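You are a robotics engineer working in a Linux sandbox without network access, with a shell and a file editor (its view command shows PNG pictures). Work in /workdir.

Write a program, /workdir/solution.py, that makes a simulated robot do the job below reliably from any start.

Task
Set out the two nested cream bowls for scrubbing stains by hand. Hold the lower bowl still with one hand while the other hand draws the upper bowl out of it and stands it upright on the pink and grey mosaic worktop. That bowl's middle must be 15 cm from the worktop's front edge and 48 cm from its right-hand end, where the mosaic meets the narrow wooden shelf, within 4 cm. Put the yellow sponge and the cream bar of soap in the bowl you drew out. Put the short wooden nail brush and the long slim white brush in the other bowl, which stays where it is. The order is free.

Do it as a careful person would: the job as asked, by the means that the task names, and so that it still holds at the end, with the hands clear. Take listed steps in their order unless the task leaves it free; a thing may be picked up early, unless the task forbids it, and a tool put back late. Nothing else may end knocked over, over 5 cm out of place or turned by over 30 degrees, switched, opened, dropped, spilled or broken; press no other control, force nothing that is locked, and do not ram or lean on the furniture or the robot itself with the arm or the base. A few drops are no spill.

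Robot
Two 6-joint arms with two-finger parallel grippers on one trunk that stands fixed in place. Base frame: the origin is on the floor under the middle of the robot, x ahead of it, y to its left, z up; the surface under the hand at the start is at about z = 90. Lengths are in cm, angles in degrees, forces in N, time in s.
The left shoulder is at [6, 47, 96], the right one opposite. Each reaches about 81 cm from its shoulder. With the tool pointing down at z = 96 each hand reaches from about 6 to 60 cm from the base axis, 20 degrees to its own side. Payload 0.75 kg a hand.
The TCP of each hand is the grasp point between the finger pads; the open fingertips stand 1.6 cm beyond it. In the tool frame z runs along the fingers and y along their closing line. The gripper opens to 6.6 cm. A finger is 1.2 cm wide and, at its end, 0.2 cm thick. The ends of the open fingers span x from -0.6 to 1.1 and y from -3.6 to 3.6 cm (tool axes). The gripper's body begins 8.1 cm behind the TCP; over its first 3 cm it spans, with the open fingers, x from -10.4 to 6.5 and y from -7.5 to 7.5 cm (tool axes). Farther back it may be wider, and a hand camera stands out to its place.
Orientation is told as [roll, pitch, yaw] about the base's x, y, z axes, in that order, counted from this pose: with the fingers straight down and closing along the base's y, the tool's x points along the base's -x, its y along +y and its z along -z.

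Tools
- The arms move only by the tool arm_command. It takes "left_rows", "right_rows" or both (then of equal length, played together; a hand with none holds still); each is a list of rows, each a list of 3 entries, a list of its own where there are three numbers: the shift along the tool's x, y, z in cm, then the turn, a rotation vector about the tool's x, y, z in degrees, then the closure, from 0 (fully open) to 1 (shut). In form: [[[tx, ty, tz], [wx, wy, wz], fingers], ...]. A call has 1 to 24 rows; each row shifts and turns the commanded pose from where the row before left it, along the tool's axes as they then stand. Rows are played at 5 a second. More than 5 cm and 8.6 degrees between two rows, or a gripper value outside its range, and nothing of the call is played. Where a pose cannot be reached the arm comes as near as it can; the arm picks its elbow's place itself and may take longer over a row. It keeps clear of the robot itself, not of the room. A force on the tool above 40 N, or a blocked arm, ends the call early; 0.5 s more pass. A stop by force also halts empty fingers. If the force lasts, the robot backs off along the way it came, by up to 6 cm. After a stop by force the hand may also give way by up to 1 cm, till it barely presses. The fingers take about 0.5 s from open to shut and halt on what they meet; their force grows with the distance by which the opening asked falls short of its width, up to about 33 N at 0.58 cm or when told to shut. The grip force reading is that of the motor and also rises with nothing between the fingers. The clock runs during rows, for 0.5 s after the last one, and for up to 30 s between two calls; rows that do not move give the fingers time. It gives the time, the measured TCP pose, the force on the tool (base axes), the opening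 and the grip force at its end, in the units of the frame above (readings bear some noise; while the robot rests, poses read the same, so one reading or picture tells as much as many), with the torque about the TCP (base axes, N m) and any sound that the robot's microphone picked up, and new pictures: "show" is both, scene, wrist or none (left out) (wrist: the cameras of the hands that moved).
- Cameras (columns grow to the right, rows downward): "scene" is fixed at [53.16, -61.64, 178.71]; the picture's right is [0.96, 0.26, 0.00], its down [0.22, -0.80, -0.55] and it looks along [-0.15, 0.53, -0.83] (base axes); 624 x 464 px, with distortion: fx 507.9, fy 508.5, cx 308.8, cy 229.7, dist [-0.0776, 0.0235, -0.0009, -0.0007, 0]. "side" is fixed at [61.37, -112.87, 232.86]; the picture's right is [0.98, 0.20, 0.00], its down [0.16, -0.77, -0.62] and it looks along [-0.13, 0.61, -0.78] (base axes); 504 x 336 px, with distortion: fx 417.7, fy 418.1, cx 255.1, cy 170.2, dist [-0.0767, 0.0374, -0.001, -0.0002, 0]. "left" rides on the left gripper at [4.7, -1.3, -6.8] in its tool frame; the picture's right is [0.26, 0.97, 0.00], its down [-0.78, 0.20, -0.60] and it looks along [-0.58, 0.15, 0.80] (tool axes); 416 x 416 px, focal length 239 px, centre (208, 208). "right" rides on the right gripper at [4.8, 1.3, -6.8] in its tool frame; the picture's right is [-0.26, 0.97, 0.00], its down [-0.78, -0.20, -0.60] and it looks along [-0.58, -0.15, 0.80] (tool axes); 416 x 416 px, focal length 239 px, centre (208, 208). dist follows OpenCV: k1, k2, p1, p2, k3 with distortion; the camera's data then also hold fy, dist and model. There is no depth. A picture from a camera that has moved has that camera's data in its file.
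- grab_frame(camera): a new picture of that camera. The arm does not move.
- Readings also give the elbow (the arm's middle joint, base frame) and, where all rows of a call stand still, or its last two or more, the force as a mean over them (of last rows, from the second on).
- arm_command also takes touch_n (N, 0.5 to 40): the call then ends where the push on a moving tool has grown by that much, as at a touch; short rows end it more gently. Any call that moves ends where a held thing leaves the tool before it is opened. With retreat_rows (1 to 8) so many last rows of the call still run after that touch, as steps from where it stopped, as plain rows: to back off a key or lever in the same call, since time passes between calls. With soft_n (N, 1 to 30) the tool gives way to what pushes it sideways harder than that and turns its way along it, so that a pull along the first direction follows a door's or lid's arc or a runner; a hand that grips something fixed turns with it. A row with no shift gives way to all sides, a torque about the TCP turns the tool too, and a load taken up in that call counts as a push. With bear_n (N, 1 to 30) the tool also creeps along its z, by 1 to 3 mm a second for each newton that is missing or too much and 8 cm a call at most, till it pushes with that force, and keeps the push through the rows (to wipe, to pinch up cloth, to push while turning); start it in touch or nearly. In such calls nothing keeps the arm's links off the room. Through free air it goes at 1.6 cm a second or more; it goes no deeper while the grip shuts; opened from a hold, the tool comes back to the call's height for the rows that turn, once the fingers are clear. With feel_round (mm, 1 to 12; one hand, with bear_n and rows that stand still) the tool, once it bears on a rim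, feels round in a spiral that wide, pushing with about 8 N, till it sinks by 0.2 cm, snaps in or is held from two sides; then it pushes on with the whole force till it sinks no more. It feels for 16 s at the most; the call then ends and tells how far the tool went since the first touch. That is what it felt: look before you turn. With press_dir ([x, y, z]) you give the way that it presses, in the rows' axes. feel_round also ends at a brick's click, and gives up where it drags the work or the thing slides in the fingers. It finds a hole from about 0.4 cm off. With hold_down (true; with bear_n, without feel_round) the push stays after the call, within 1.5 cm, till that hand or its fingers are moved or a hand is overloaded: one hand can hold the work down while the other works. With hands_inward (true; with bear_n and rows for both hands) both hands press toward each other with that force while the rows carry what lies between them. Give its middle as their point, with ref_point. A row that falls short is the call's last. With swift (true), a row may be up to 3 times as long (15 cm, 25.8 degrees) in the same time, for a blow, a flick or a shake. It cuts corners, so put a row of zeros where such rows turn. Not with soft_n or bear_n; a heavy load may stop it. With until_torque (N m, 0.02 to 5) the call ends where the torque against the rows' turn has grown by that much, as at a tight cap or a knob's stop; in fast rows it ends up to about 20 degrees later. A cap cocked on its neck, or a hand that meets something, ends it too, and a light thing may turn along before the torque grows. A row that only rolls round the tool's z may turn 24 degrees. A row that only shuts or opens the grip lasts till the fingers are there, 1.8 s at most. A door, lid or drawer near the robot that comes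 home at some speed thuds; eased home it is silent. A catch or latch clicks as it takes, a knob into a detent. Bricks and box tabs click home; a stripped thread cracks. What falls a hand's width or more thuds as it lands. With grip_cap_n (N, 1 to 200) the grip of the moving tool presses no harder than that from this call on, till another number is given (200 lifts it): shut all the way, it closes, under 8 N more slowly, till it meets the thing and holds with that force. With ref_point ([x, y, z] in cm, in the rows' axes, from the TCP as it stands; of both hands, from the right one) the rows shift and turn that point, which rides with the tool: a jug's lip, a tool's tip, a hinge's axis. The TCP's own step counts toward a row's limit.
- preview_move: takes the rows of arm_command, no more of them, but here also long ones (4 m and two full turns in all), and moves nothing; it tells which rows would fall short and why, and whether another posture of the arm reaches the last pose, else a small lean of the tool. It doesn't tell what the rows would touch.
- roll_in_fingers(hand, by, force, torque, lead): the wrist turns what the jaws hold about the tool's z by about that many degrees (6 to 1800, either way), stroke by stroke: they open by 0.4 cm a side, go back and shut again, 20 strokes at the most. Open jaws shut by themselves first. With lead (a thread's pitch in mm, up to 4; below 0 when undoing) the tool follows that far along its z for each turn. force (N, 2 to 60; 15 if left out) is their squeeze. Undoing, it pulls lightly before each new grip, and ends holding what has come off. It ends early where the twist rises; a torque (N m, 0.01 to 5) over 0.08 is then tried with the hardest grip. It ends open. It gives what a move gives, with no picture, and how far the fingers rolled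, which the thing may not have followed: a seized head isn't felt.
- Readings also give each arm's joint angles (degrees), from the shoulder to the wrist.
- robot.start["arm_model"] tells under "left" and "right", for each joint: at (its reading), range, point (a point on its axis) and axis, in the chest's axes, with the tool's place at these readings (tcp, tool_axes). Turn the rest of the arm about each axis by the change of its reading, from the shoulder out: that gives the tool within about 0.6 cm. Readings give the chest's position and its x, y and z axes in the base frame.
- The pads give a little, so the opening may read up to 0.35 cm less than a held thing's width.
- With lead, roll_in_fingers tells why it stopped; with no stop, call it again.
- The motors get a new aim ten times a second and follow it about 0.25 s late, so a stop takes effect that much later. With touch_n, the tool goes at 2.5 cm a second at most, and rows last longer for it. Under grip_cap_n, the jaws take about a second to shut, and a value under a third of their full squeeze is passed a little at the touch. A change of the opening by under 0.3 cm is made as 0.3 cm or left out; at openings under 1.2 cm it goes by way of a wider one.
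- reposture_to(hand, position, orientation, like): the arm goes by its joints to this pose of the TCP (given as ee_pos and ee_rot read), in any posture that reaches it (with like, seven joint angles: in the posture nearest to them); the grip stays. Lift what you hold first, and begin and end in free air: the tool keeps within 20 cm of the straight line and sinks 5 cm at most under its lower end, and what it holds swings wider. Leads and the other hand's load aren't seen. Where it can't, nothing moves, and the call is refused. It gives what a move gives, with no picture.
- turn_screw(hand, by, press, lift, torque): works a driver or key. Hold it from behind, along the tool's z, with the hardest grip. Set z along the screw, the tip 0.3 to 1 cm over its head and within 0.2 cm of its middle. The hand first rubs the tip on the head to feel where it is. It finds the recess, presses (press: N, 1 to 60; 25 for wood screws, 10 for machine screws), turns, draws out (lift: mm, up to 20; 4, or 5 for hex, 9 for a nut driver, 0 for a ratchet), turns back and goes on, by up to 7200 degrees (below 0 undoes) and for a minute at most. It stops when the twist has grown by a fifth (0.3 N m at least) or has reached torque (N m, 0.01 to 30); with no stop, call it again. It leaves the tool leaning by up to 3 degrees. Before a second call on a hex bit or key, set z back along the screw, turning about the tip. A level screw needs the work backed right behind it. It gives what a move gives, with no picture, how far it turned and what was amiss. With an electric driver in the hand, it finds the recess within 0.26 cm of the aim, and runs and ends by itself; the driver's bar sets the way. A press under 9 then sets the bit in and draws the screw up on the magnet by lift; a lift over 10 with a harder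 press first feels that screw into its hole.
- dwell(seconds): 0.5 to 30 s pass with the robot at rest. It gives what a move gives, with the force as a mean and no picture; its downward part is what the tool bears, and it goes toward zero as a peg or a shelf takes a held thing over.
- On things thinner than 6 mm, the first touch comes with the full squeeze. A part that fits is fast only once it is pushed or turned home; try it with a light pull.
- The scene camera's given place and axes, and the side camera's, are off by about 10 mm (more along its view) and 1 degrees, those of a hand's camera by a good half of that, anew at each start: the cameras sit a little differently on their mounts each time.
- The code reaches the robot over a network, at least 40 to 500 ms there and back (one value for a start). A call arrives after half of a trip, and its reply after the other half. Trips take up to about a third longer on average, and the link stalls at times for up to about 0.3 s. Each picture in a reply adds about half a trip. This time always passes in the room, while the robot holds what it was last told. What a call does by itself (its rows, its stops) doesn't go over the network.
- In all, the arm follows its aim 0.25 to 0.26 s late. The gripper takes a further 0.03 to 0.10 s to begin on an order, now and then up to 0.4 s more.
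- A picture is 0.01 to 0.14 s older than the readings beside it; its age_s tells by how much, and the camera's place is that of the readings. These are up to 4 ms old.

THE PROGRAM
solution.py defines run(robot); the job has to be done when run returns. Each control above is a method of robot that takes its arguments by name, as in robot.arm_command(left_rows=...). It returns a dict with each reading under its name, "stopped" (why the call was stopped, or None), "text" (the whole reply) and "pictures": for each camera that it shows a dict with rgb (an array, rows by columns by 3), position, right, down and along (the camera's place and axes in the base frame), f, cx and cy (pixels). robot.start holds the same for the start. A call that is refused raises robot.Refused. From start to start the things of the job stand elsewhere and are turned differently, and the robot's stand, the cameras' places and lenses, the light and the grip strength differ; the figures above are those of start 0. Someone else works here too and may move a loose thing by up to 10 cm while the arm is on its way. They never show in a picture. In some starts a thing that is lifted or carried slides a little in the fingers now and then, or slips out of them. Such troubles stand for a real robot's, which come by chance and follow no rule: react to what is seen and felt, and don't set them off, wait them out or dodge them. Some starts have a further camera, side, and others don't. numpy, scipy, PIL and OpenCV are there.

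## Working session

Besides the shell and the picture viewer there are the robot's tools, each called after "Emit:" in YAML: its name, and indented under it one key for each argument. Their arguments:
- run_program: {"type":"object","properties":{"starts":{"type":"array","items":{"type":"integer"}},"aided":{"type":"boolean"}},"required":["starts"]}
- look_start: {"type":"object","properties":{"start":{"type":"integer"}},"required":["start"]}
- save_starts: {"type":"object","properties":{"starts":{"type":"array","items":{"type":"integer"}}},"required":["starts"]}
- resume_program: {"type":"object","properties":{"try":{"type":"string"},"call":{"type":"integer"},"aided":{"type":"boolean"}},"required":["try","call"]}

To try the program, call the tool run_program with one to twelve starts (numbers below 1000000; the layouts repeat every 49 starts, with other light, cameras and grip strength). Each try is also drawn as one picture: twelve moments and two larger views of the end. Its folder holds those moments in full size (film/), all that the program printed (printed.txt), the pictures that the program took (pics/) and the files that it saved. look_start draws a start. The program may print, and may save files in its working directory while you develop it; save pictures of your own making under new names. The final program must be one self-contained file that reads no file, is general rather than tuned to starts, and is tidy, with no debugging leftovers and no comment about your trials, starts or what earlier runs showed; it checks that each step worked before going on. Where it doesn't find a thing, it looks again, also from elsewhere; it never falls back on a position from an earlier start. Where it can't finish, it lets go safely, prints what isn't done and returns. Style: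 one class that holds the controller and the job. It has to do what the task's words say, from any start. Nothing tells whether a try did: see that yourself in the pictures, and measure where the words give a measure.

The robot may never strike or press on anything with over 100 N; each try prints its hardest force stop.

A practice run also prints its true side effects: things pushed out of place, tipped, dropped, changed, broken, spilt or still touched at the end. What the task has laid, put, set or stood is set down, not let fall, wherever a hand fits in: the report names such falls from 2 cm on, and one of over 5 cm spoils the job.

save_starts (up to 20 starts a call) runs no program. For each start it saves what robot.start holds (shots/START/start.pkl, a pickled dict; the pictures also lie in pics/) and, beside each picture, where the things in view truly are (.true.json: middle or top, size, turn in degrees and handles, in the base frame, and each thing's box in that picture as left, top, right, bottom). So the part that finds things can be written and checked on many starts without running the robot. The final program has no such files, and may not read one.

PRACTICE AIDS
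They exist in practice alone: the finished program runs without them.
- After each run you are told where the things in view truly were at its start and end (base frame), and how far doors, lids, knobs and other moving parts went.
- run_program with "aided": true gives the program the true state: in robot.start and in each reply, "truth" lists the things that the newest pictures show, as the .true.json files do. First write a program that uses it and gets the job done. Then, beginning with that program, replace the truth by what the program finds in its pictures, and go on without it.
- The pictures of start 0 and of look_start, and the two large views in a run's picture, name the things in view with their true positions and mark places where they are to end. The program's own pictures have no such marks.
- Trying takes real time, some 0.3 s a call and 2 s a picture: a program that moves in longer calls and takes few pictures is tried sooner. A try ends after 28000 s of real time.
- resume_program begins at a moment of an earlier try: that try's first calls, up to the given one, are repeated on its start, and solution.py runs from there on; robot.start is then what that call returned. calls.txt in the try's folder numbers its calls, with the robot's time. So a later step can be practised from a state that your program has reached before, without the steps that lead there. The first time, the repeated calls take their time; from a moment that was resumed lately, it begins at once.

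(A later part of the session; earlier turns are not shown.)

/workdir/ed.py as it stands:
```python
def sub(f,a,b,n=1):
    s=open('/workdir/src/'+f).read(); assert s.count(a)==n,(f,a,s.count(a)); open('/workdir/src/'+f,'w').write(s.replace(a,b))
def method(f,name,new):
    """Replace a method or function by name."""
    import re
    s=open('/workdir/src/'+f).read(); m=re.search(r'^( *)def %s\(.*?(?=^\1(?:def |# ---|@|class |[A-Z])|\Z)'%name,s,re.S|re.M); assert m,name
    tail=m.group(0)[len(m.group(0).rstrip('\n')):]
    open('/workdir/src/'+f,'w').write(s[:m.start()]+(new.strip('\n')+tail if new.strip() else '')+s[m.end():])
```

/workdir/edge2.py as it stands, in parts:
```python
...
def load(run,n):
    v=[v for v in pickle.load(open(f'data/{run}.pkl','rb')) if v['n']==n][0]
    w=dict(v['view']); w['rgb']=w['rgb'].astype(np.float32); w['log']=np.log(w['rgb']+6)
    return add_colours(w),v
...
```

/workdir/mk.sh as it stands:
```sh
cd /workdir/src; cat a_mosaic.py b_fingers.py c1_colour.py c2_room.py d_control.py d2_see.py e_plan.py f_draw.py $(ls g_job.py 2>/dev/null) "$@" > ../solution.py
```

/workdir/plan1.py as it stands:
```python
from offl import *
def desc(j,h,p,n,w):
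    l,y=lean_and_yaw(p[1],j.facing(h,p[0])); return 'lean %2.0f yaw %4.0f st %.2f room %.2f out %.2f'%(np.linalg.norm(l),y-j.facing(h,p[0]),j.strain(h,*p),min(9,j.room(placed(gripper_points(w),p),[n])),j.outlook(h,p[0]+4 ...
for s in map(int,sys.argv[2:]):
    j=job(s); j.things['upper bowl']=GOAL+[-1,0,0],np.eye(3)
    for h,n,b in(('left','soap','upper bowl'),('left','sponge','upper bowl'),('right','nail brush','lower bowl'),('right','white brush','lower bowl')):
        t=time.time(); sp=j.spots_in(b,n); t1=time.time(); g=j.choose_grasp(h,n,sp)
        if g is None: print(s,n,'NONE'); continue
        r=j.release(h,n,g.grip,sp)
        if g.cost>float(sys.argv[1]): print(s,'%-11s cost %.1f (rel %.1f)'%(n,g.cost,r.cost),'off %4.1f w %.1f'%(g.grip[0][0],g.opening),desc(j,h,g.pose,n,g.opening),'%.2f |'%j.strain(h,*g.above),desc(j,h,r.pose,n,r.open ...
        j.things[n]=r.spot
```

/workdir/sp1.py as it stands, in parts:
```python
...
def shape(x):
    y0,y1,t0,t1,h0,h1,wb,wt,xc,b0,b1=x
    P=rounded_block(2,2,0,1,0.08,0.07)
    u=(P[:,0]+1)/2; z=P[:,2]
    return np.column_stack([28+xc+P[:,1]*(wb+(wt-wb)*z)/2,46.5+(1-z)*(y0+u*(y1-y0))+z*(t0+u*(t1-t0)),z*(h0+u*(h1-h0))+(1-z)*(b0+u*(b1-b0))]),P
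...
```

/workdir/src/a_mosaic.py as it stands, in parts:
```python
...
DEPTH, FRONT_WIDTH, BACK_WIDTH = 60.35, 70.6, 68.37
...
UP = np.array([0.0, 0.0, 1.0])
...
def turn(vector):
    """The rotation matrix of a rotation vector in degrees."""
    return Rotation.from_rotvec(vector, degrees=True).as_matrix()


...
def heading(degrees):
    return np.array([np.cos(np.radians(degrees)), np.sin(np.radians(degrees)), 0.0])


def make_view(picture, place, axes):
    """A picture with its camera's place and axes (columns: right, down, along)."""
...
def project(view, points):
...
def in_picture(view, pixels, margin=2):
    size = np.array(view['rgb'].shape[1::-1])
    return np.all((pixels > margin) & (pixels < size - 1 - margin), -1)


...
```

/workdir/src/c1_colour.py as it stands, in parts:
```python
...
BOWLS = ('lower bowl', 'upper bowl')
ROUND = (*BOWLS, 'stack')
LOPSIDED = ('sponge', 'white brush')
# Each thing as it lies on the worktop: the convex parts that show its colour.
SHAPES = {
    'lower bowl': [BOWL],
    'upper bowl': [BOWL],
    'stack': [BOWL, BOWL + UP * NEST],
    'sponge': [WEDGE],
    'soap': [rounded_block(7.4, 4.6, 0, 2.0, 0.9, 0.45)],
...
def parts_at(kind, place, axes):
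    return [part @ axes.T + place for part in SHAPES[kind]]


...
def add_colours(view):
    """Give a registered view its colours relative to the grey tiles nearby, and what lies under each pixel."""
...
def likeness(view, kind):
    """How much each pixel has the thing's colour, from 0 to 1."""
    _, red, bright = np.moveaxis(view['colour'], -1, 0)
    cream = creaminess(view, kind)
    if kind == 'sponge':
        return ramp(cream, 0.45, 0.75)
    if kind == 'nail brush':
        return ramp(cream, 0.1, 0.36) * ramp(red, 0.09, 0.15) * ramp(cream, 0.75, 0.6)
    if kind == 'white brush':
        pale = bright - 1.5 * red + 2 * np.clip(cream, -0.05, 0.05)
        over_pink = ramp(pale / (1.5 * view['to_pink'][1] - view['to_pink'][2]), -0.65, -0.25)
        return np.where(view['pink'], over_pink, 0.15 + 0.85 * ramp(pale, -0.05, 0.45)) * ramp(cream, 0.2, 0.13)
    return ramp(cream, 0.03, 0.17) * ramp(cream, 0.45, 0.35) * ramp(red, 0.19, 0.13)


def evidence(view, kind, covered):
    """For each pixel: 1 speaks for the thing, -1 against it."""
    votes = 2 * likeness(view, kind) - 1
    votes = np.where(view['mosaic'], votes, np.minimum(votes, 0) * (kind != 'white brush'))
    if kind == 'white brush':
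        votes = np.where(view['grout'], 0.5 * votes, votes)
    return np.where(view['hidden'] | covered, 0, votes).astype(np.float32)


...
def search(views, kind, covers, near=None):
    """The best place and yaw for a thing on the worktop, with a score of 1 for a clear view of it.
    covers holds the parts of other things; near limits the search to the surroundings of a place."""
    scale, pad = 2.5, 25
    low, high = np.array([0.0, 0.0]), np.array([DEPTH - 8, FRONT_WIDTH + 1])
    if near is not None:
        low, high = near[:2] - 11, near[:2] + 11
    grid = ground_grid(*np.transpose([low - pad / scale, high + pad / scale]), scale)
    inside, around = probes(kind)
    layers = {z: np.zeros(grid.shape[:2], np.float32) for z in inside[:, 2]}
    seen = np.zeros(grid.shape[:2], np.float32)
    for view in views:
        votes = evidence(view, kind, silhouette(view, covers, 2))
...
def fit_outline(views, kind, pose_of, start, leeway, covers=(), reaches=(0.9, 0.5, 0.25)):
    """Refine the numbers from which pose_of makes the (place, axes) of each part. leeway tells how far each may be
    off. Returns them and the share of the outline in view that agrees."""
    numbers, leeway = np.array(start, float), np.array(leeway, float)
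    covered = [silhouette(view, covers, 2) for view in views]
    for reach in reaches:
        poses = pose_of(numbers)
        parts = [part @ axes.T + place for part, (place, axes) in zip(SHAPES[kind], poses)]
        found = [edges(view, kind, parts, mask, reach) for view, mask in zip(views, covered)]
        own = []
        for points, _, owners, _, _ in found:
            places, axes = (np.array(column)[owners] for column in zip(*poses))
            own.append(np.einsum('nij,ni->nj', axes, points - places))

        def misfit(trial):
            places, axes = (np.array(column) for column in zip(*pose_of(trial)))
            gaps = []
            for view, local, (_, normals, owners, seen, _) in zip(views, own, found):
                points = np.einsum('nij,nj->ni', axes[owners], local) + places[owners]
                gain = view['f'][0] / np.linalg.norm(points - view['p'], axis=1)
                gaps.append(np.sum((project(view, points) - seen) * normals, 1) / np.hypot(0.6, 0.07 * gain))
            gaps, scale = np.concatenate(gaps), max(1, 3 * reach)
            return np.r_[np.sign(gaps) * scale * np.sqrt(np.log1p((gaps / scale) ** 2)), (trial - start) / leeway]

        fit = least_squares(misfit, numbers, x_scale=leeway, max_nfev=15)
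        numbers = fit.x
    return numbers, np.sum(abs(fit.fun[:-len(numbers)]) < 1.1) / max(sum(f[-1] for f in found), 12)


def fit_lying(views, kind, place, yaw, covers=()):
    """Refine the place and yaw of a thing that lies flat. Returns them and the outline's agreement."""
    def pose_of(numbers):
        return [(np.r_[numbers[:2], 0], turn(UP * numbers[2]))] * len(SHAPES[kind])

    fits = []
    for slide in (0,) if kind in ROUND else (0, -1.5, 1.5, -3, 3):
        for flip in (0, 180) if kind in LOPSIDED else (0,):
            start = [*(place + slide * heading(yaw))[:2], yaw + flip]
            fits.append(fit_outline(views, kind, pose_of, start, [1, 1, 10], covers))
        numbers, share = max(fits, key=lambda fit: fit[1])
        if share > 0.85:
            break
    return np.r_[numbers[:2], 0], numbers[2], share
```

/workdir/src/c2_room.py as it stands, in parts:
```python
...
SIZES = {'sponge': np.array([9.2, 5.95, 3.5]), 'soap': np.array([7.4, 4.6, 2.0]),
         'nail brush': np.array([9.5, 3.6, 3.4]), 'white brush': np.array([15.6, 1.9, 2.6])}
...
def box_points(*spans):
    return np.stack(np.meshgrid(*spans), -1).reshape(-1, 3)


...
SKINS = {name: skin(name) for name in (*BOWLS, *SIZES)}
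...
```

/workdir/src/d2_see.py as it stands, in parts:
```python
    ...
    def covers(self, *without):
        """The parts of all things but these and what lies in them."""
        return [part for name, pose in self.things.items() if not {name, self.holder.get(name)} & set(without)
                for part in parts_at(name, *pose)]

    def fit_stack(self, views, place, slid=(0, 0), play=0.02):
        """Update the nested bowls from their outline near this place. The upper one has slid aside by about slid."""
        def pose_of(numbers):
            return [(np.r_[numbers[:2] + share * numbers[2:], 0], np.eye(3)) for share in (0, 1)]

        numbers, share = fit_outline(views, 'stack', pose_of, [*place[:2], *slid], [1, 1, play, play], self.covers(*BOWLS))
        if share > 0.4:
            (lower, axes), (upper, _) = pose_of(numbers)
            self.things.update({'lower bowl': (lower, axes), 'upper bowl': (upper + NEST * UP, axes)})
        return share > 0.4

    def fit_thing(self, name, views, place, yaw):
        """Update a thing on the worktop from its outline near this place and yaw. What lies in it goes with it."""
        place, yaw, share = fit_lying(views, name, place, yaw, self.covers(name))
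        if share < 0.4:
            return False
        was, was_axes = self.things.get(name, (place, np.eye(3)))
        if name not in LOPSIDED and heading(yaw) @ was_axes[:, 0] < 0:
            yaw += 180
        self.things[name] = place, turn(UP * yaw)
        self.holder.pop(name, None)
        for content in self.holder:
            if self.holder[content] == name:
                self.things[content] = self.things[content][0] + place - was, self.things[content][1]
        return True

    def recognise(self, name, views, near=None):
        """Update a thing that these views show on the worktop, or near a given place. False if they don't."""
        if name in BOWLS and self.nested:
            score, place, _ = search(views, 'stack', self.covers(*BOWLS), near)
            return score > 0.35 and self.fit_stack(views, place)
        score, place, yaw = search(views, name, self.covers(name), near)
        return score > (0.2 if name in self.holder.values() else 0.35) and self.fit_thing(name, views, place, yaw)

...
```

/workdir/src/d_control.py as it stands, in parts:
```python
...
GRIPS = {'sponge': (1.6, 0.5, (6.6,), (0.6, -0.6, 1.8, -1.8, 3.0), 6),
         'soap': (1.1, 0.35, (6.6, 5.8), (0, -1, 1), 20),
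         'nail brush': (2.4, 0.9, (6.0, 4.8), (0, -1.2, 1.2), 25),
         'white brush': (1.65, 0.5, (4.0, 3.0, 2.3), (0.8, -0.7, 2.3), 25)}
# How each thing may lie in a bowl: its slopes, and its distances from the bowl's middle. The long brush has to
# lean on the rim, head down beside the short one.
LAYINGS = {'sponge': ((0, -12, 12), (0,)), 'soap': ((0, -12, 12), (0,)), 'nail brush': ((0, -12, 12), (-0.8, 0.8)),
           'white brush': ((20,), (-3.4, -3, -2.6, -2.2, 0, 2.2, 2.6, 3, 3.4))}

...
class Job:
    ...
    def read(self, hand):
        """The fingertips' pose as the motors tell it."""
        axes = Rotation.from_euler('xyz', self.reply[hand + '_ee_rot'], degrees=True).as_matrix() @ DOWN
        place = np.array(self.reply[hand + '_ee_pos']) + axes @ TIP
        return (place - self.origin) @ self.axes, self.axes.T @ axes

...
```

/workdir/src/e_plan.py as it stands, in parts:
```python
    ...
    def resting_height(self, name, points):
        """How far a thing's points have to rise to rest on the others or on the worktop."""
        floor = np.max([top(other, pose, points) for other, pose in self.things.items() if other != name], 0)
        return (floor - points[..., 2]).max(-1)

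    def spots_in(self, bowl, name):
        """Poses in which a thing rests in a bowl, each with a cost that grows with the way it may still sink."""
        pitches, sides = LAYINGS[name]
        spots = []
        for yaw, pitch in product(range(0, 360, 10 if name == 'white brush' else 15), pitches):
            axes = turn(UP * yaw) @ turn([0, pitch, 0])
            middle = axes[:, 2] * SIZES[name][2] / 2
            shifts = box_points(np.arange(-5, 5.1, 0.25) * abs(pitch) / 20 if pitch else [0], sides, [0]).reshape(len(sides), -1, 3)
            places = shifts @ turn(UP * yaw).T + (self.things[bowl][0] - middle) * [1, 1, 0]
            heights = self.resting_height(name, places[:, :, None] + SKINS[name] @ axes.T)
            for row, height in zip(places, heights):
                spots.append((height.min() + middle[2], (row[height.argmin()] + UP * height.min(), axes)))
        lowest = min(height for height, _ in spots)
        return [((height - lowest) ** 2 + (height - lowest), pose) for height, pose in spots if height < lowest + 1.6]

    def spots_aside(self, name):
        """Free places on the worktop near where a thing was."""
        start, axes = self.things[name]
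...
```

View /workdir/v/c.png

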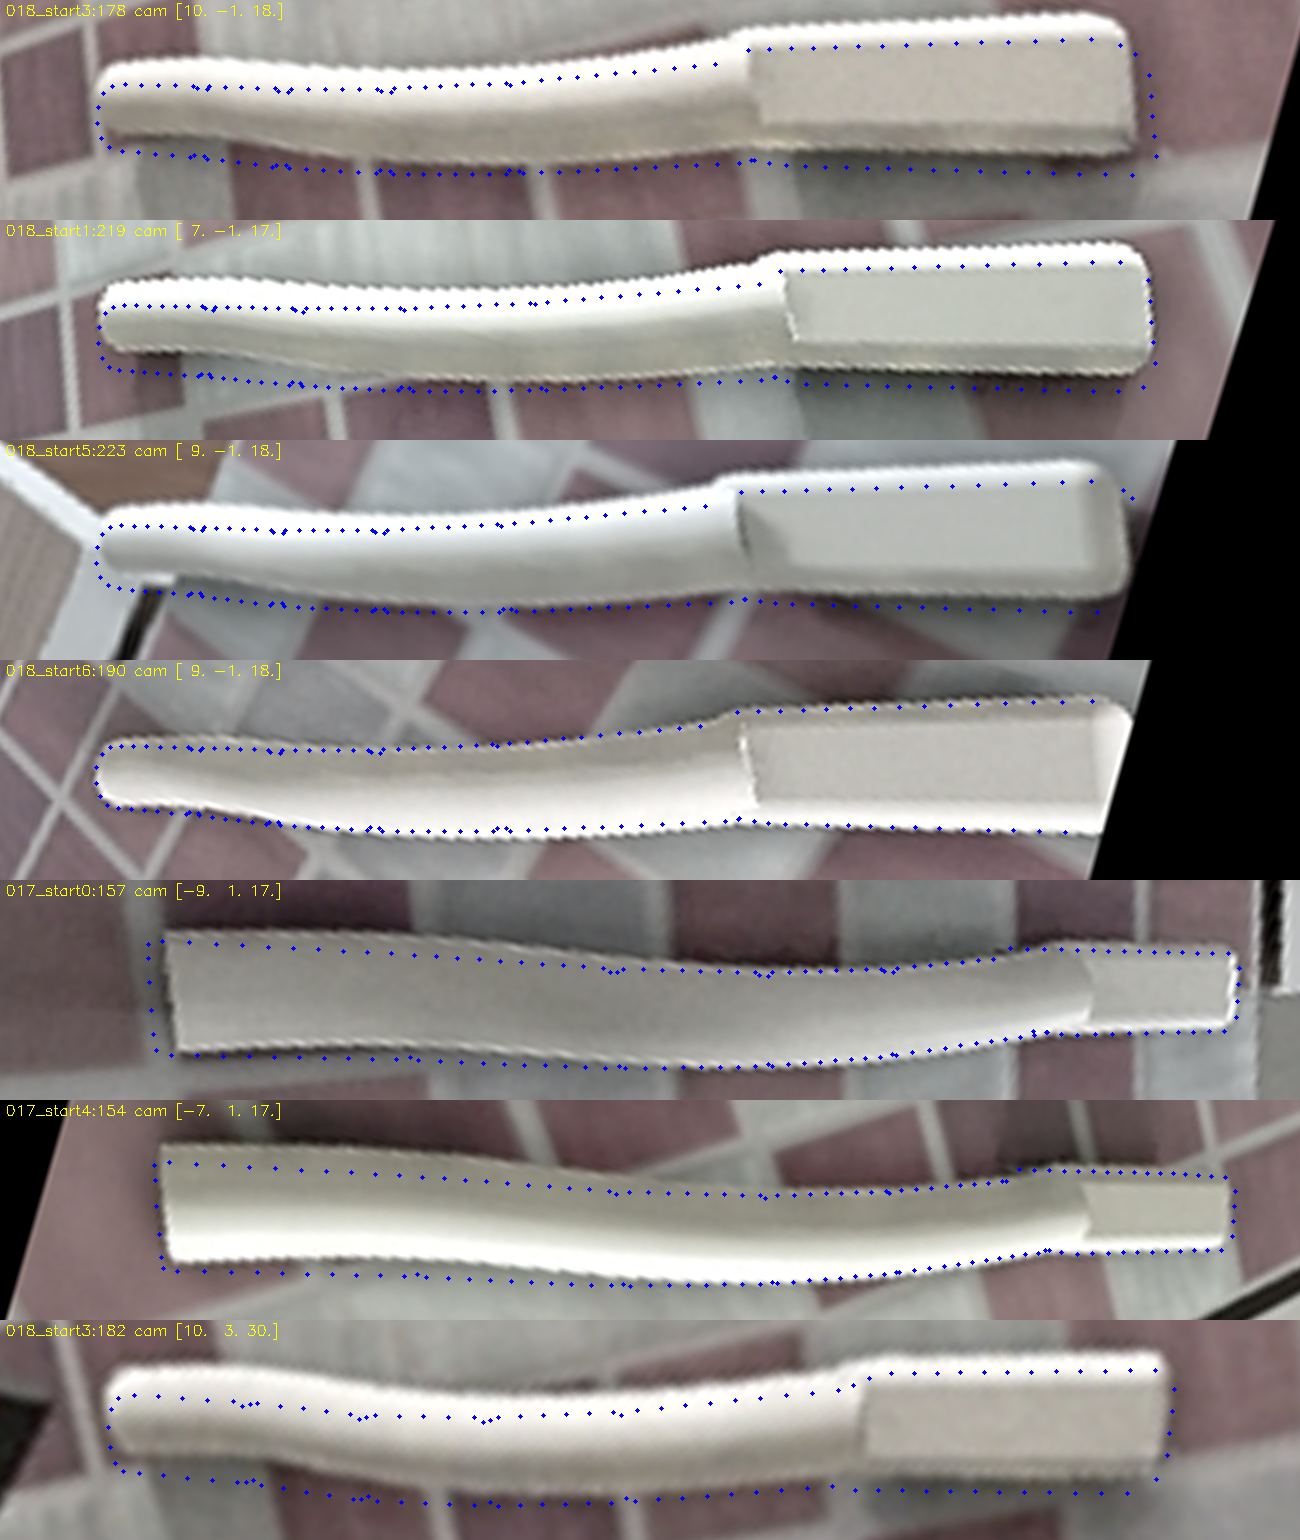

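```bash
cd /workdir && cat > t3.py <<'EOF'
from ed import *
method('c1_colour.py','fit_lying','''
def fit_lying(views, kind, place, yaw, covers=()):
    """Refine the place and yaw of a thing that lies on the worktop, on whichever side.
    Returns them and the outline's agreement."""
    def fit(flip, roll):
        rolled = turn([roll, 0, 0])
        points = np.vstack(SHAPES[kind]) @ rolled.T
        shift = np.array([0, SIDE_MIDDLES.get(kind, 0) * np.sin(np.radians(roll)), 0.0])
        shift[2] = -points[:, 2].min() if roll else 0

        def pose_of(numbers):
            level = turn(UP * numbers[2])
            return [(np.r_[numbers[:2], 0] + level @ shift, level @ rolled)] * len(SHAPES[kind])

        return fit_outline(views, kind, pose_of, [*place[:2], yaw + flip], [1, 1, 10], covers)

    fits = []
    for roll in ROLLS.get(kind, (0,)):
        fits += [fit(flip, roll) for flip in ((0, 180) if kind in LOPSIDED or roll % 180 else (0,))]
        numbers, share = max(fits, key=lambda fit: fit[1])
        if share > 0.65:
            break
    return np.r_[numbers[:2], 0], numbers[2], share
''')
sub('c1_colour.py','''        points = np.vstack(SHAPES[kind]) @ rolled.T
        shift = np.array([0, SIDE_MIDDLES.get(kind, 0) * np.sin(np.radians(roll)), 0.0])
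        shift[2] = -points[:, 2].min() if roll else 0
''','''        points = np.vstack(SHAPES[kind]) @ rolled.T
        shift = [0, np.vstack(SHAPES[kind])[:, 2].max() / 2 * rolled[2, 1], -points[:, 2].min() if roll else 0]
''')
sub('c1_colour.py',"LOPSIDED = ('sponge', 'white brush')\n","""LOPSIDED = ('sponge', 'white brush')
# The turns about its length with which a thing may lie after a fall.
ROLLS = {'sponge': (0, 90), 'nail brush': (0, 180, 90), 'white brush': (0, 90, -90, 180)}
""")
sub('c1_colour.py','''    if kind == 'white brush':
        votes = np.where(view['grout'], 0.5 * votes, votes)
''','''    if kind == 'white brush':
        votes = np.where(view['grout'], 0.5 * votes, votes)
    if kind in BOWLS:
        covered = covered | (likeness(view, 'sponge') + likeness(view, 'nail brush') > 0.5)
''')
EOF
python t3.py; cat > ev2.py <<'EOF'
"""ev2.py RUN:a-b ...: search and fit every thing in the views of these calls, with true covers"""
import pickle,sys,numpy as np,cv2
np.set_printoptions(precision=2,suppress=True,linewidth=220)
for f in('a_mosaic','b_fingers','c1_colour'): exec(open(f'src/{f}.py').read())
TN={'sponge':('sponge',90),'soap':('soap bar',90),'nail brush':('nail brush',0),'white brush':('stain brush',90)}
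def sight(a):
    run,r=a.split(':'); lo,hi=map(int,r.split('-')); D=pickle.load(open(f'data/{run}.pkl','rb')); L=pickle.load(open(f'runs/{run}/log.pkl','rb'))
    fixed={v['view']['rgb'].shape:v['view'] for v in D if v['n']==0 and v['view']}; V=[]; T={}; o=D[0]['o']
    for i in range(0,hi+1):
        for t in L[i][2].get('truth',[]):
            if t['name']=='cereal bowl': T['lower bowl' if (t['centre']-o)[1]<39 and (t['centre']-o)[2]<4 else 'upper bowl']=(t['centre']-o,0,0)
            for n,(tn,dy) in TN.items():
                if t['name']==tn: T[n]=(t['centre']-o,t.get('yaw',0)+dy,t.get('tilt',0))
        if i<lo or L[i][0]!='grab_frame': continue
        cam=L[i][1]['camera']; p=L[i][2]['pictures'][cam]
        if cam in('left','right'):
            w=[v for v in D if v['n']==i][0]['view']
            if w is None: continue
            w=dict(w); w['rgb']=w['rgb'].astype(np.float32); w['log']=np.log(w['rgb']+6)
        else:
            f=fixed[p['rgb'].shape]; w=make_view(p,f['p'],f['R']); w['hidden']=np.zeros(p['rgb'].shape[:2],bool)
        V.append(add_colours(w))
    return V,T
if __name__=='__main__':
  for a in sys.argv[1:]:
    V,T=sight(a); print(a,len(V))
    for n,(c,y,t) in T.items():
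        inb=lambda k:k in TN and T[k][0][2]>2.5
        cov=[p for k in T if k!=n and not inb(k) for p in parts_at(k,T[k][0]*[1,1,0],turn(UP*T[k][1]))]
        s,p,yw=search(V,n,cov); p2,y2,sh=fit_lying(V,n,p,yw,cov)
        print('  %-11s %s t%3d s %.2f fit %.2f'%(n,'IN' if inb(n) else '  ',t,s,sh),((p2-c)@turn(UP*y))[:2],'%.0f'%((y2-y+90)%180-90))
EOF
python ev2.py 018_start7:158-163 018_start2:162-168 018_start1:244-250 018_start3:179-184 018_start6:205-212
```

```text
018_start7:158-163 4
  lower bowl     t  0 s 1.03 fit 0.76 [-0.03 -0.07] 7
  upper bowl     t  0 s 0.91 fit 0.69 [-0.02  0.16] -16
  nail brush     t180 s 0.00 fit 0.00 [  3.51 -22.06] -15
  white brush    t  0 s 0.48 fit 0.71 [ 3.85 -0.39] -1
  sponge      IN t  0 s 0.00 fit 0.00 [-17.5   1.7] -90
  soap        IN t  1 s 0.12 fit 0.00 [-4.2  -3.47] -48
018_start2:162-168 4
  lower bowl     t  0 s 0.86 fit 0.82 [-0.1   0.05] -1
  upper bowl     t  0 s 0.65 fit 0.76 [-0.15  0.15] -3
  nail brush  IN t  7 s 0.00 fit 0.00 [-15.65  -7.82] -72
  white brush    t  0 s 0.60 fit 0.65 [0.05 0.15] -1
  sponge      IN t  0 s 0.00 fit 0.00 [-1.   0.3] -90
  soap        IN t  2 s 0.01 fit 0.00 [1.88 2.26] -42
018_start1:244-250 4
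  lower bowl     t  0 s 1.03 fit 0.74 [-0.02 -0.02] -7
  upper bowl     t  0 s 0.70 fit 0.66 [0.01 0.13] -3
  nail brush  IN t  6 s 0.00 fit 0.00 [ 2.31 -3.56] -14
  white brush IN t 26 s 0.42 fit 0.39 [-38.34 -21.71] -47
  sponge      IN t  0 s 0.00 fit 0.00 [-17.   1.] -90
  soap        IN t  1 s 0.12 fit 0.25 [-1.89  6.57] 22
018_start3:179-184 4
  lower bowl     t  0 s 0.89 fit 0.63 [ 0.18 -0.04] -11
  upper bowl     t  0 s 0.64 fit 0.68 [-0.15  0.05] 1
  nail brush  IN t  9 s 0.00 fit 0.00 [ 9.26 14.53] -48
  white brush    t  0 s 0.74 fit 0.70 [-0.02  0.35] -1
  sponge      IN t  0 s 0.00 fit 0.00 [-0.8  1.3] -90
  soap        IN t  3 s 0.00 fit 0.00 [0.28 2.49] 60
018_start6:205-212 0Traceback (most recent call last):
  File "/workdir/ev2.py", line 30, in <module>
    s,p,yw=search(V,n,cov); p2,y2,sh=fit_lying(V,n,p,yw,cov)
                                     ~~~~~~~~~^^^^^^^^^^^^^^
  File "<string>", line 282, in fit_lying
  File "<string>", line 278, in fit
  File "<string>", line 261, in fit_outline
    return func(*args, **kwargs)
    vector_fun = VectorFunction(
        fun_wrapped,
    ...<6 lines>...
        workers=workers
    )
    self._update_fun()
    ~~~~~~~~~~~~~~~~^^
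    self.f = self.fun_wrapped(xp_copy(self.x))
             ~~~~~~~~~~~~~~~~^^^^^^^^^^^^^^^^^
    return np.atleast_1d(self.fun(x))
                         ~~~~~~~~^^^
    return self.f(x, *self.args, **self.kwargs)
           ~~~~~~^^^^^^^^^^^^^^^^^^^^^^^^^^^^^^
  File "<string>", line 258, in misfit
ValueError: need at least one array to concatenate
```

```bash
cd /workdir && cat > t3.py <<'EOF'
from ed import *
sub('c1_colour.py','''    off. Returns them and the share of the outline in view that agrees."""''','''    off. Returns them, the share of the outline in view that agrees, and how many of its points do."""''')
sub('c1_colour.py','''    return numbers, np.sum(abs(fit.fun[:-len(numbers)]) < 1.1) / max(sum(f[-1] for f in found), 12)''','''    agreeing = np.sum(abs(fit.fun[:-len(numbers)]) < 1.1)
    return numbers, agreeing / max(sum(f[-1] for f in found), 12), agreeing''')
EOF
python t3.py; cat > wb2.py <<'EOF'
from ev2 import *
kind='white brush'
for a in sys.argv[1:]:
    if '-' not in a: a+='-'+a.split(':')[1]
    V,T=sight(a); c,y,_=T[kind]; c=c*[1,1,0]
    cov=[p for k in T if k!=kind and T[k][0][2]<2.5 or 'bowl' in k for p in parts_at(k,T[k][0]*[1,1,0],turn(UP*T[k][1]))]
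    pose_of=lambda n:[(np.r_[n[:2],0],turn(UP*n[2]))]*len(SHAPES[kind]); out=[]
    for flip in (0,180):
      for s in (-4.5,-3,-1.5,0,1.5,3,4.5):
        n,sh,k=fit_outline(V,kind,pose_of,[*(c+s*heading(y))[:2],y+flip],[1,1,10],cov); out.append((k,sh,flip,(np.r_[n[:2],0]-c)@heading(y)))
    out.sort(reverse=True); s,p,_=search(V,kind,cov)
    print(a,len(V),'search %.2f %.1f'%(s,(p-c)@heading(y)),' | '.join('%d %.2f f%d %.1f'%o for o in out[:5]))
EOF
python wb2.py 018_start3:178 018_start3:313 018_start1:219 018_start1:221 018_start5:223 018_start5:226 018_start6:190 018_start6:193 017_start0:157 017_start0:160 017_start4:154 017_start4:159 > /tmp/w1 & python wb2.py 018_start7:158-163 018_start2:162-168 018_start3:179-184 018_start{1,2,3,5,6,7}:5-10 018_start{1,2,3,5,6,7}:1-10; wait; cat /tmp/w1
```

```text
018_start7:158-163 4 search 0.48 4.2 94 0.74 f0 -0.0 | 92 0.77 f0 0.7 | 84 0.64 f0 -1.2 | 81 0.52 f180 -5.2 | 78 0.55 f0 -3.1
018_start2:162-168 4 search 0.60 -0.6 117 0.68 f0 0.1 | 97 0.57 f0 0.9 | 93 0.53 f0 -0.9 | 87 0.55 f0 2.5 | 81 0.44 f0 -2.1
018_start3:179-184 4 search 0.74 0.1 140 0.70 f0 -0.0 | 115 0.56 f0 1.7 | 109 0.52 f0 2.9 | 105 0.49 f180 5.1 | 93 0.49 f0 -1.1
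018_start1:5-10 3 search 0.61 -0.2 206 0.66 f0 -0.0 | 201 0.61 f0 1.2 | 146 0.45 f180 4.7 | 143 0.46 f180 -0.0 | 143 0.44 f0 3.7
018_start2:5-10 4 search 0.63 -0.2 122 0.67 f0 0.1 | 110 0.61 f0 0.9 | 100 0.54 f0 -0.5 | 99 0.59 f0 2.3 | 85 0.44 f0 -2.0
018_start3:5-10 3 search 0.76 0.1 163 0.77 f0 0.0 | 132 0.61 f0 1.4 | 114 0.57 f0 -1.2 | 114 0.48 f180 4.5 | 112 0.50 f0 2.1
018_start5:5-10 3 search 0.74 1.0 153 0.76 f0 0.1 | 144 0.72 f0 1.1 | 122 0.62 f0 2.0 | 118 0.59 f0 -0.7 | 103 0.55 f180 0.3
018_start6:5-10 3 search 0.66 0.2 174 0.76 f0 0.0 | 159 0.69 f0 1.0 | 128 0.58 f0 -1.5 | 110 0.47 f0 2.4 | 104 0.45 f180 4.7
018_start7:5-10 4 search 0.50 4.6 96 0.71 f0 0.1 | 91 0.68 f0 0.7 | 89 0.64 f0 -0.6 | 85 0.66 f0 2.1 | 83 0.52 f180 -5.2
018_start1:1-10 5 search 0.69 -0.2 276 0.68 f0 -0.0 | 273 0.64 f0 1.2 | 205 0.50 f180 -0.1 | 204 0.47 f180 4.7 | 197 0.45 f0 2.9
018_start2:1-10 6 search 0.72 -0.6 185 0.72 f0 0.1 | 163 0.64 f0 -0.3 | 162 0.63 f0 0.8 | 144 0.56 f0 2.3 | 118 0.47 f0 -2.1
018_start3:1-10 5 search 0.94 0.1 224 0.73 f0 0.0 | 217 0.68 f0 1.5 | 184 0.62 f0 -0.6 | 180 0.56 f0 2.2 | 177 0.51 f180 4.6
018_start5:1-10 5 search 0.89 0.1 206 0.74 f0 0.1 | 184 0.65 f0 1.4 | 159 0.57 f0 -0.7 | 156 0.55 f0 2.1 | 149 0.57 f180 1.2
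018_start6:1-10 5 search 0.86 -0.4 256 0.79 f0 0.0 | 232 0.71 f0 0.7 | 196 0.63 f0 -1.4 | 170 0.51 f0 2.3 | 167 0.55 f0 -2.2
018_start7:1-10 6 search 0.53 4.6 161 0.74 f0 0.1 | 154 0.69 f0 1.2 | 147 0.67 f0 -0.3 | 138 0.63 f0 1.9 | 120 0.57 f0 -2.7
018_start3:178-178 1 search 0.50 0.1 92 0.74 f0 1.5 | 91 0.70 f0 -0.1 | 89 0.67 f0 -0.4 | 75 0.63 f0 2.5 | 68 0.68 f180 4.9
018_start3:313-313 1 search 0.46 0.5 90 0.78 f0 -0.3 | 82 0.75 f0 -0.1 | 78 0.79 f0 1.4 | 74 0.60 f0 -2.3 | 71 0.57 f0 -4.8
018_start1:219-219 1 search 0.46 -0.6 90 0.74 f0 -0.0 | 72 0.67 f0 1.6 | 70 0.59 f0 -1.1 | 70 0.57 f0 -3.8 | 69 0.56 f0 -1.8
018_start1:221-221 1 search 0.40 -2.7 86 0.86 f0 -0.0 | 81 0.79 f0 -0.1 | 70 0.74 f0 0.9 | 66 0.54 f0 -3.4 | 62 0.54 f0 -2.3
018_start5:223-223 1 search 0.46 2.5 83 0.73 f0 0.2 | 77 0.65 f0 -0.3 | 70 0.67 f0 1.0 | 60 0.52 f0 -2.3 | 60 0.50 f180 -4.6
018_start5:226-226 1 search 0.34 -0.6 66 0.82 f0 0.0 | 65 0.82 f0 0.1 | 60 0.80 f0 0.4 | 53 0.64 f180 1.0 | 53 0.56 f0 -2.5
018_start6:190-190 1 search 0.44 0.2 95 0.76 f0 0.2 | 87 0.74 f0 1.1 | 83 0.63 f0 -0.6 | 74 0.58 f0 -3.9 | 71 0.66 f0 2.5
018_start6:193-193 1 search 0.49 0.2 94 0.82 f0 0.2 | 92 0.77 f0 -0.4 | 89 0.81 f0 1.0 | 72 0.55 f0 -3.0 | 67 0.68 f0 1.8
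017_start0:157-157 1 search 0.33 5.6 101 0.92 f0 0.2 | 90 0.83 f0 1.4 | 75 0.68 f0 2.6 | 71 0.66 f0 -0.9 | 63 0.61 f180 4.5
017_start0:160-160 1 search 0.34 4.8 95 0.93 f0 0.4 | 93 0.87 f0 1.3 | 92 0.90 f0 0.6 | 92 0.90 f0 0.5 | 82 0.70 f0 1.8
017_start4:154-154 1 search 0.46 1.2 81 0.81 f0 0.1 | 78 0.79 f0 0.1 | 70 0.69 f0 1.3 | 56 0.53 f0 2.8 | 54 0.56 f180 4.3
017_start4:159-159 1 search 0.46 1.0 69 0.73 f0 1.7 | 64 0.75 f0 -0.1 | 64 0.74 f0 -0.1 | 61 0.71 f0 -0.1 | 59 0.59 f0 2.3
```

```bash
cd /workdir && cat > ev3.py <<'EOF'
"""ev3.py KIND RUN:a-b ...: crops of picture and evidence around the true place"""
from ev2 import *
kind=sys.argv[1]; rows=[]
for a in sys.argv[2:]:
    V,T=sight(a); c,y,_=T[kind]; top=[]
    for w in V:
        p=project(w,c)
        if not in_picture(w,p): continue
        s=20*np.linalg.norm(c-w['p'])/w['f'][0]; M=np.array([[s,0,160-s*p[0]],[0,s,160-s*p[1]]])
        im=cv2.warpAffine((255*(w['rgb']/255)**.8).astype(np.uint8)[...,::-1],M,(320,320),flags=cv2.INTER_CUBIC)
        e=cv2.warpAffine(np.clip(128+127*evidence(w,kind,w['hidden']),0,255).astype(np.uint8),M,(320,320))
        top.append(np.hstack([im,np.dstack([e]*3)]))
    top=(top+[np.zeros((320,640,3),np.uint8)]*3)[:3]; rows.append(np.hstack(top))
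cv2.imwrite('v/c.png',np.vstack(rows))
EOF
python ev3.py "nail brush" 018_start7:158-163 018_start7:164-169 018_start7:5-10
```

```text
(no output)
```

View /workdir/v/c.png

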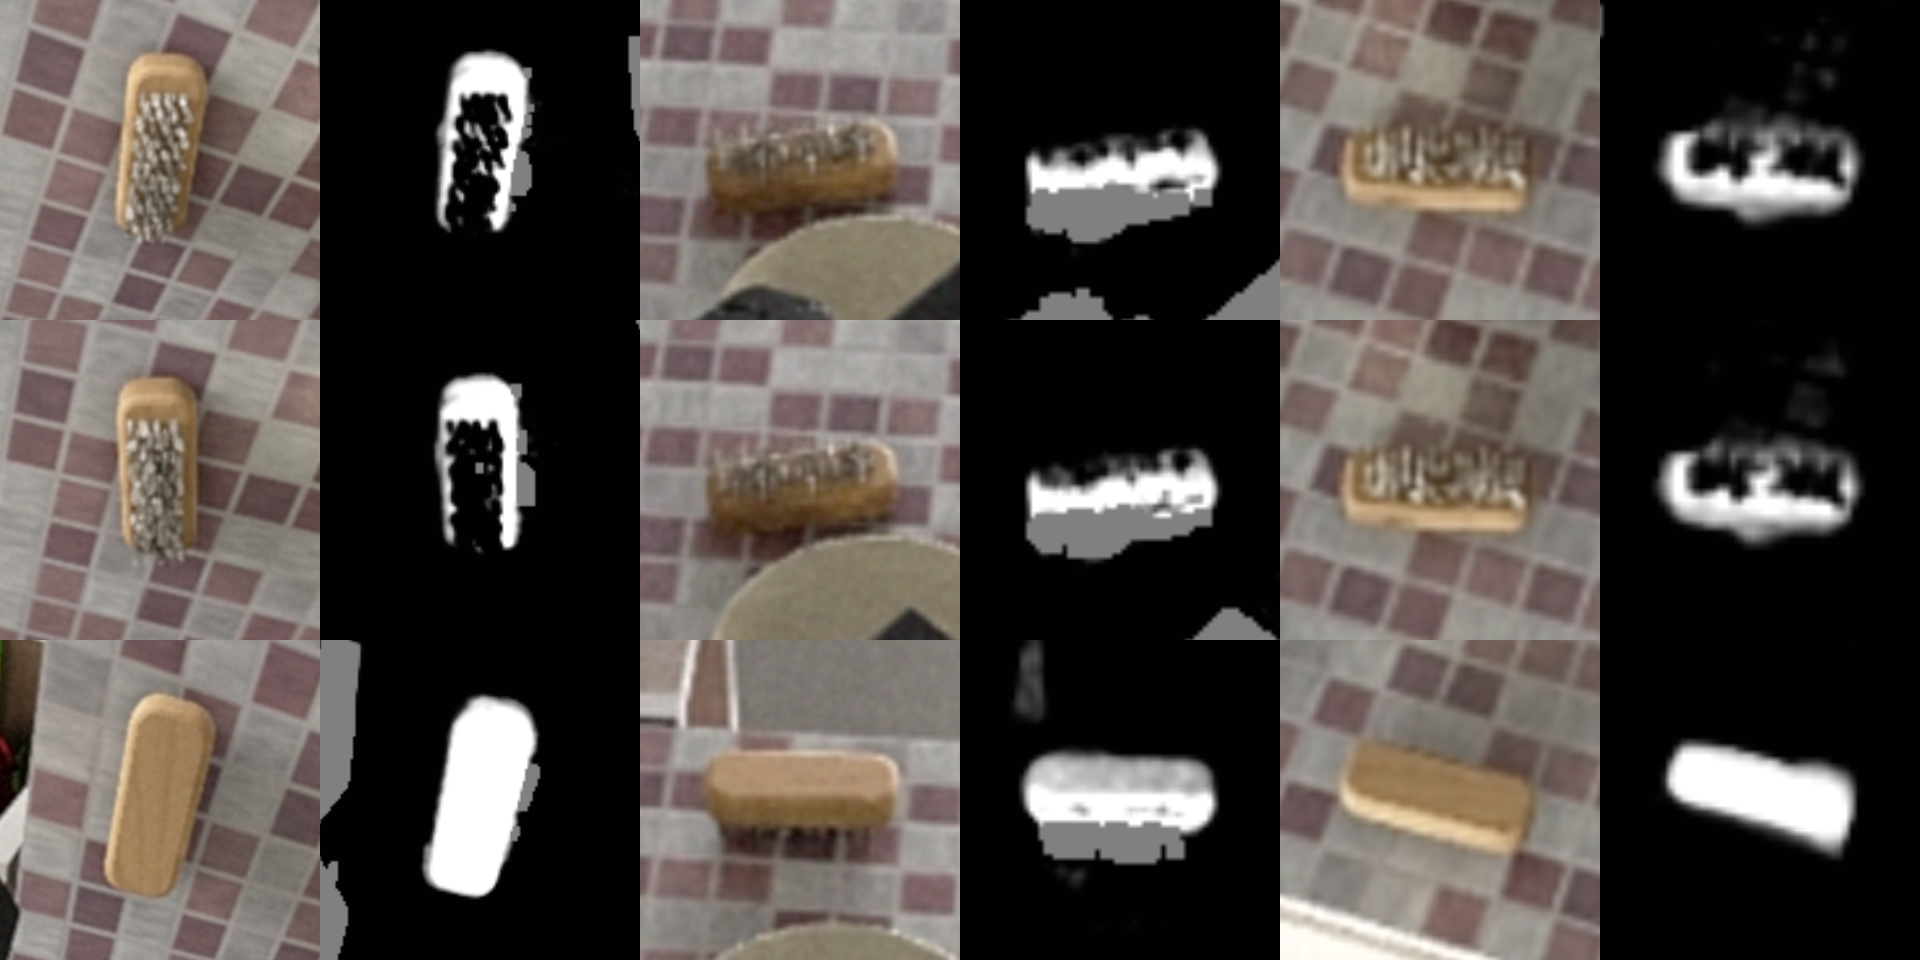

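```bash
cd /workdir && cat > t3.py <<'EOF'
from ed import *
sub('c1_colour.py','''    votes = 2 * likeness(view, kind) - 1
''','''    votes = 2 * likeness(view, kind).astype(np.float32) - 1
    if kind == 'nail brush':
        bristles = int(1.5 * view['f'][0] / view['p'][2]) * 2 + 1
        votes = cv2.morphologyEx(votes, cv2.MORPH_CLOSE, cv2.getStructuringElement(cv2.MORPH_ELLIPSE, (bristles,) * 2))
''')
method('c1_colour.py','fit_lying','''
def fit_lying(views, kind, place, yaw, covers=(), slides=(0,)):
    """Refine the place and yaw of a thing that lies on the worktop, on whichever side. slides are the shifts along
    its length to start from. Returns place and yaw, and the share of the outline that agrees."""
    def fit(roll, flip, slide):
        rolled, points = turn([roll, 0, 0]), np.vstack(SHAPES[kind])
        shift = [0, points[:, 2].max() / 2 * rolled[2, 1], -(points @ rolled[2]).min() if roll else 0]

        def pose_of(numbers):
            level = turn(UP * numbers[2])
            return [(np.r_[numbers[:2], 0] + level @ shift, level @ rolled)] * len(SHAPES[kind])

        start = [*(place + slide * heading(yaw))[:2], yaw + flip]
        return fit_outline(views, kind, pose_of, start, [1, 1, 10], covers)

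    fits = []
    for roll in ROLLS.get(kind, (0,)):
        flips = (0, 180) if kind in LOPSIDED or roll % 180 else (0,)
        fits += [fit(roll, flip, slide) for flip in flips for slide in slides]
        numbers, share, _ = max(fits, key=lambda result: result[2] * result[1] ** 0.3)
        if share > 0.62:
            break
    return np.r_[numbers[:2], 0], numbers[2], share
''')
sub('c1_colour.py',"np.array([DEPTH - 8, FRONT_WIDTH + 1])","np.array([DEPTH - 14, FRONT_WIDTH + 1])")
sub('d2_see.py',"numbers, share = fit_outline(views, 'stack', pose_of, [*place[:2], *slid], [1, 1, play, play], self.covers(*BOWLS))","""numbers, share, _ = fit_outline(views, 'stack', pose_of, [*place[:2], *slid], [1, 1, play, play],
                                        self.covers(*BOWLS))""")
sub('d2_see.py',"def fit_thing(self, name, views, place, yaw):","def fit_thing(self, name, views, place, yaw, slides=(0,)):")
sub('d2_see.py',"yaw, self.covers(name))\n","yaw, self.covers(name), slides)\n")
sub('d2_see.py',"""        return score > (0.2 if name in self.holder.values() else 0.35) and self.fit_thing(name, views, place, yaw)""",
"""        slides = np.arange(-4.5, 5, 1.5) if name == 'white brush' else (0,)
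        return score > 0.3 and self.fit_thing(name, views, place, yaw, slides)""")
sub('d_control.py',"""           'white brush': ((20,), (-3.4, -3, -2.6, -2.2, 0, 2.2, 2.6, 3, 3.4))}""","""           'white brush': ((13, 16, 19), (0,))}""")
sub('d_control.py',"head down beside the short one","head down across the short one")
sub('d_control.py',"(1.65, 0.5, (4.0, 3.0, 2.3), (0.8, -0.7, 2.3), 25)","(1.5, 0.3, (4.0, 3.0, 2.3), (-0.7, 0.8, -2.2, 2.3), 15)")
sub('d_control.py',"(0, -1.2, 1.2), 25)","(0, -1.2, 1.2), 10)")
sub('d_control.py',"(0, -1, 1), 20)","(0, -1, 1), 12)")
method('e_plan.py','spots_in','''
    def spots_in(self, bowl, name):
        """Poses in which a thing rests in a bowl, each with a cost that grows with its height and with its
        distance from the middle."""
        pitches, sides = LAYINGS[name]
        spots = []
        for yaw, pitch, side in product(range(0, 360, 15), pitches, sides):
            axes = turn(UP * yaw) @ turn([0, pitch, 0])
            middle = axes[:, 2] * SIZES[name][2] / 2
            shifts = box_points(np.arange(-3, 3.1, 0.25), [side], [0]) @ turn(UP * yaw).T
            places = shifts + (self.things[bowl][0] - middle) * [1, 1, 0]
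            heights = self.resting_height(name, places[:, None] + SKINS[name] @ axes.T)
            costs = heights + middle[2] + 0.2 * np.linalg.norm(shifts, axis=1)
            spots.append((costs.min(), (places[costs.argmin()] + UP * heights[costs.argmin()], axes)))
        least = min(cost for cost, _ in spots)
        return [((cost - least) ** 2 + (cost - least), pose) for cost, pose in spots if cost < least + 1.6]
''')
EOF
python t3.py; sed -i 's/p2,y2,sh=fit_lying(V,n,p,yw,cov)/p2,y2,sh=fit_lying(V,n,p,yw,cov,np.arange(-4.5,5,1.5) if n[0]=="w" else (0,))/' ev2.py; python ev2.py 018_start7:158-163 018_start1:244-250 | grep -v "bowl\|sponge" & sed -i "s/((r.spot\[0\]-j.things\[b\]\[0\])@r.spot\[1\]\[:,1\]).round(1)/(r.spot[0]+r.spot[1][:,2]*SIZES[n][2]\/2-j.things[b][0]).round(1)/" plan1.py; python plan1.py 0 0 1 4 14  | cut -c1-220; wait
```

```text
018_start7:158-163 4
  nail brush     t180 s 0.43 fit 0.72 [0.04 0.14] 0
  white brush    t  0 s 0.48 fit 0.68 [1.42 0.02] -0
  soap        IN t  1 s 0.12 fit 0.00 [-4.2  -3.47] -48
018_start1:244-250 4
  nail brush  IN t  6 s 0.00 fit 0.00 [ 2.31 -3.56] -14
  white brush IN t 26 s 0.42 fit 0.51 [-42.15 -18.72] -28
  soap        IN t  1 s 0.12 fit 0.25 [-1.89  6.57] 22
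0 soap        cost 0.4 (rel 0.4) off  0.0 w 6.6 lean  0 yaw    6 st 0.00 room 3.00 out 0.71 0.00 | lean  0 yaw  -27 st 0.00 room 0.60 out 0.17 0.00 z 1.3 pitch  -0 [0.  0.  2.3] t 0.0 1.3
0 sponge      cost 0.8 (rel 0.0) off  0.3 w 6.6 lean 31 yaw  -52 st 0.00 room 1.10 out 0.79 0.71 | lean 30 yaw  -28 st 0.00 room 1.00 out 0.29 0.00 z 3.3 pitch  -0 [0.  0.  5.1] t 0.0 1.0
0 nail brush  cost 0.0 (rel 0.0) off  0.2 w 6.0 lean 10 yaw   -3 st 0.00 room 5.28 out 0.71 0.00 | lean 10 yaw  -36 st 0.00 room 1.74 out 0.25 0.00 z 2.1 pitch  -0 [ 0.2 -0.8  3.8] t 0.1 1.3
0 white brush cost 1.1 (rel 0.9) off -1.2 w 4.0 lean 30 yaw -123 st 0.00 room 8.50 out 0.96 0.00 | lean 46 yaw  100 st 0.00 room 0.74 out 0.75 0.33 z 5.7 pitch  16 [ 0.9 -0.5  6.9] t 0.0 1.2
1 soap        cost 0.3 (rel 0.0) off -0.1 w 6.6 lean 13 yaw   45 st 0.00 room 1.46 out 0.88 0.00 | lean 10 yaw  -23 st 0.00 room 0.90 out 0.21 0.00 z 1.3 pitch  -0 [0.  0.  2.3] t 0.0 1.0
1 sponge      cost 1.2 (rel 0.5) off  0.3 w 6.6 lean 41 yaw  132 st 0.00 room 1.11 out 0.92 0.34 | lean 28 yaw -114 st 0.00 room 1.18 out 0.54 0.00 z 3.6 pitch -12 [0.7 0.2 5.3] t 0.0 1.0
1 nail brush  cost 0.0 (rel 0.0) off  0.0 w 6.0 lean  0 yaw   58 st 0.00 room 2.91 out 1.00 0.00 | lean  0 yaw  -47 st 0.00 room 1.81 out 0.29 0.00 z 2.1 pitch  -0 [ 0.  -0.8  3.8] t 0.1 1.3
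1 white brush cost 0.6 (rel 0.3) off -2.0 w 4.0 lean 10 yaw  -33 st 0.00 room 8.50 out 0.79 0.00 | lean  6 yaw -119 st 0.05 room 0.70 out 0.38 0.20 z 5.3 pitch  16 [ 0.3 -1.2  6.5] t 0.0 1.3
4 soap        cost 0.4 (rel 0.4) off -0.1 w 6.6 lean 10 yaw   -2 st 0.00 room 2.24 out 0.79 0.00 | lean 10 yaw  -28 st 0.00 room 0.60 out 0.21 0.02 z 1.3 pitch  -0 [0.  0.  2.3] t 0.0 1.2
4 sponge      cost 2.3 (rel 0.6) off  2.3 w 6.6 lean 40 yaw  -53 st 0.33 room 0.57 out 0.79 0.35 | lean 28 yaw   64 st 0.00 room 0.78 out 0.38 0.00 z 3.6 pitch -12 [0.7 0.2 5.3] t 0.0 0.8
4 nail brush  cost 0.2 (rel 0.0) off -0.5 w 6.0 lean 20 yaw   17 st 0.16 room 1.88 out 0.92 0.32 | lean 20 yaw  -29 st 0.00 room 0.83 out 0.21 0.00 z 2.1 pitch  -0 [ 0.2 -0.8  3.8] t 0.1 1.2
4 white brush cost 0.6 (rel 0.2) off -1.8 w 4.0 lean 20 yaw  -36 st 0.00 room 6.28 out 0.71 0.00 | lean  4 yaw   48 st 0.00 room 0.80 out 0.58 0.25 z 5.3 pitch  16 [ 0.  -1.2  6.5] t 0.0 1.2
14 soap        cost 0.4 (rel 0.4) off  0.0 w 6.6 lean  0 yaw   14 st 0.00 room 2.99 out 0.71 0.00 | lean  0 yaw  -45 st 0.00 room 0.60 out 0.17 0.00 z 1.3 pitch  -0 [0.  0.  2.3] t 0.0 1.1
14 sponge      cost 3.3 (rel 1.5) off  2.1 w 6.6 lean 50 yaw  -67 st 0.15 room 0.72 out 0.75 0.76 | lean 38 yaw   47 st 0.00 room 0.40 out 0.25 0.00 z 3.6 pitch -12 [0.7 0.2 5.3] t 0.0 0.7
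14 nail brush  cost 2.7 (rel 1.6) off  0.6 w 6.0 lean 31 yaw  -50 st 0.25 room 0.59 out 0.83 0.10 | lean 30 yaw   -5 st 0.48 room 0.40 out 0.17 0.70 z 2.1 pitch  -0 [ 0.6 -0.6  3.8] t 0.1 1.1
14 white brush cost 4.2 (rel 4.0) off -1.2 w 4.0 lean 30 yaw  -32 st 0.00 room 8.50 out 0.62 0.00 | lean 43 yaw   -5 st 0.31 room 1.35 out 0.38 0.87 z 6.6 pitch  13 [0.5 0.5 7.9] t 0.0 1.1
```

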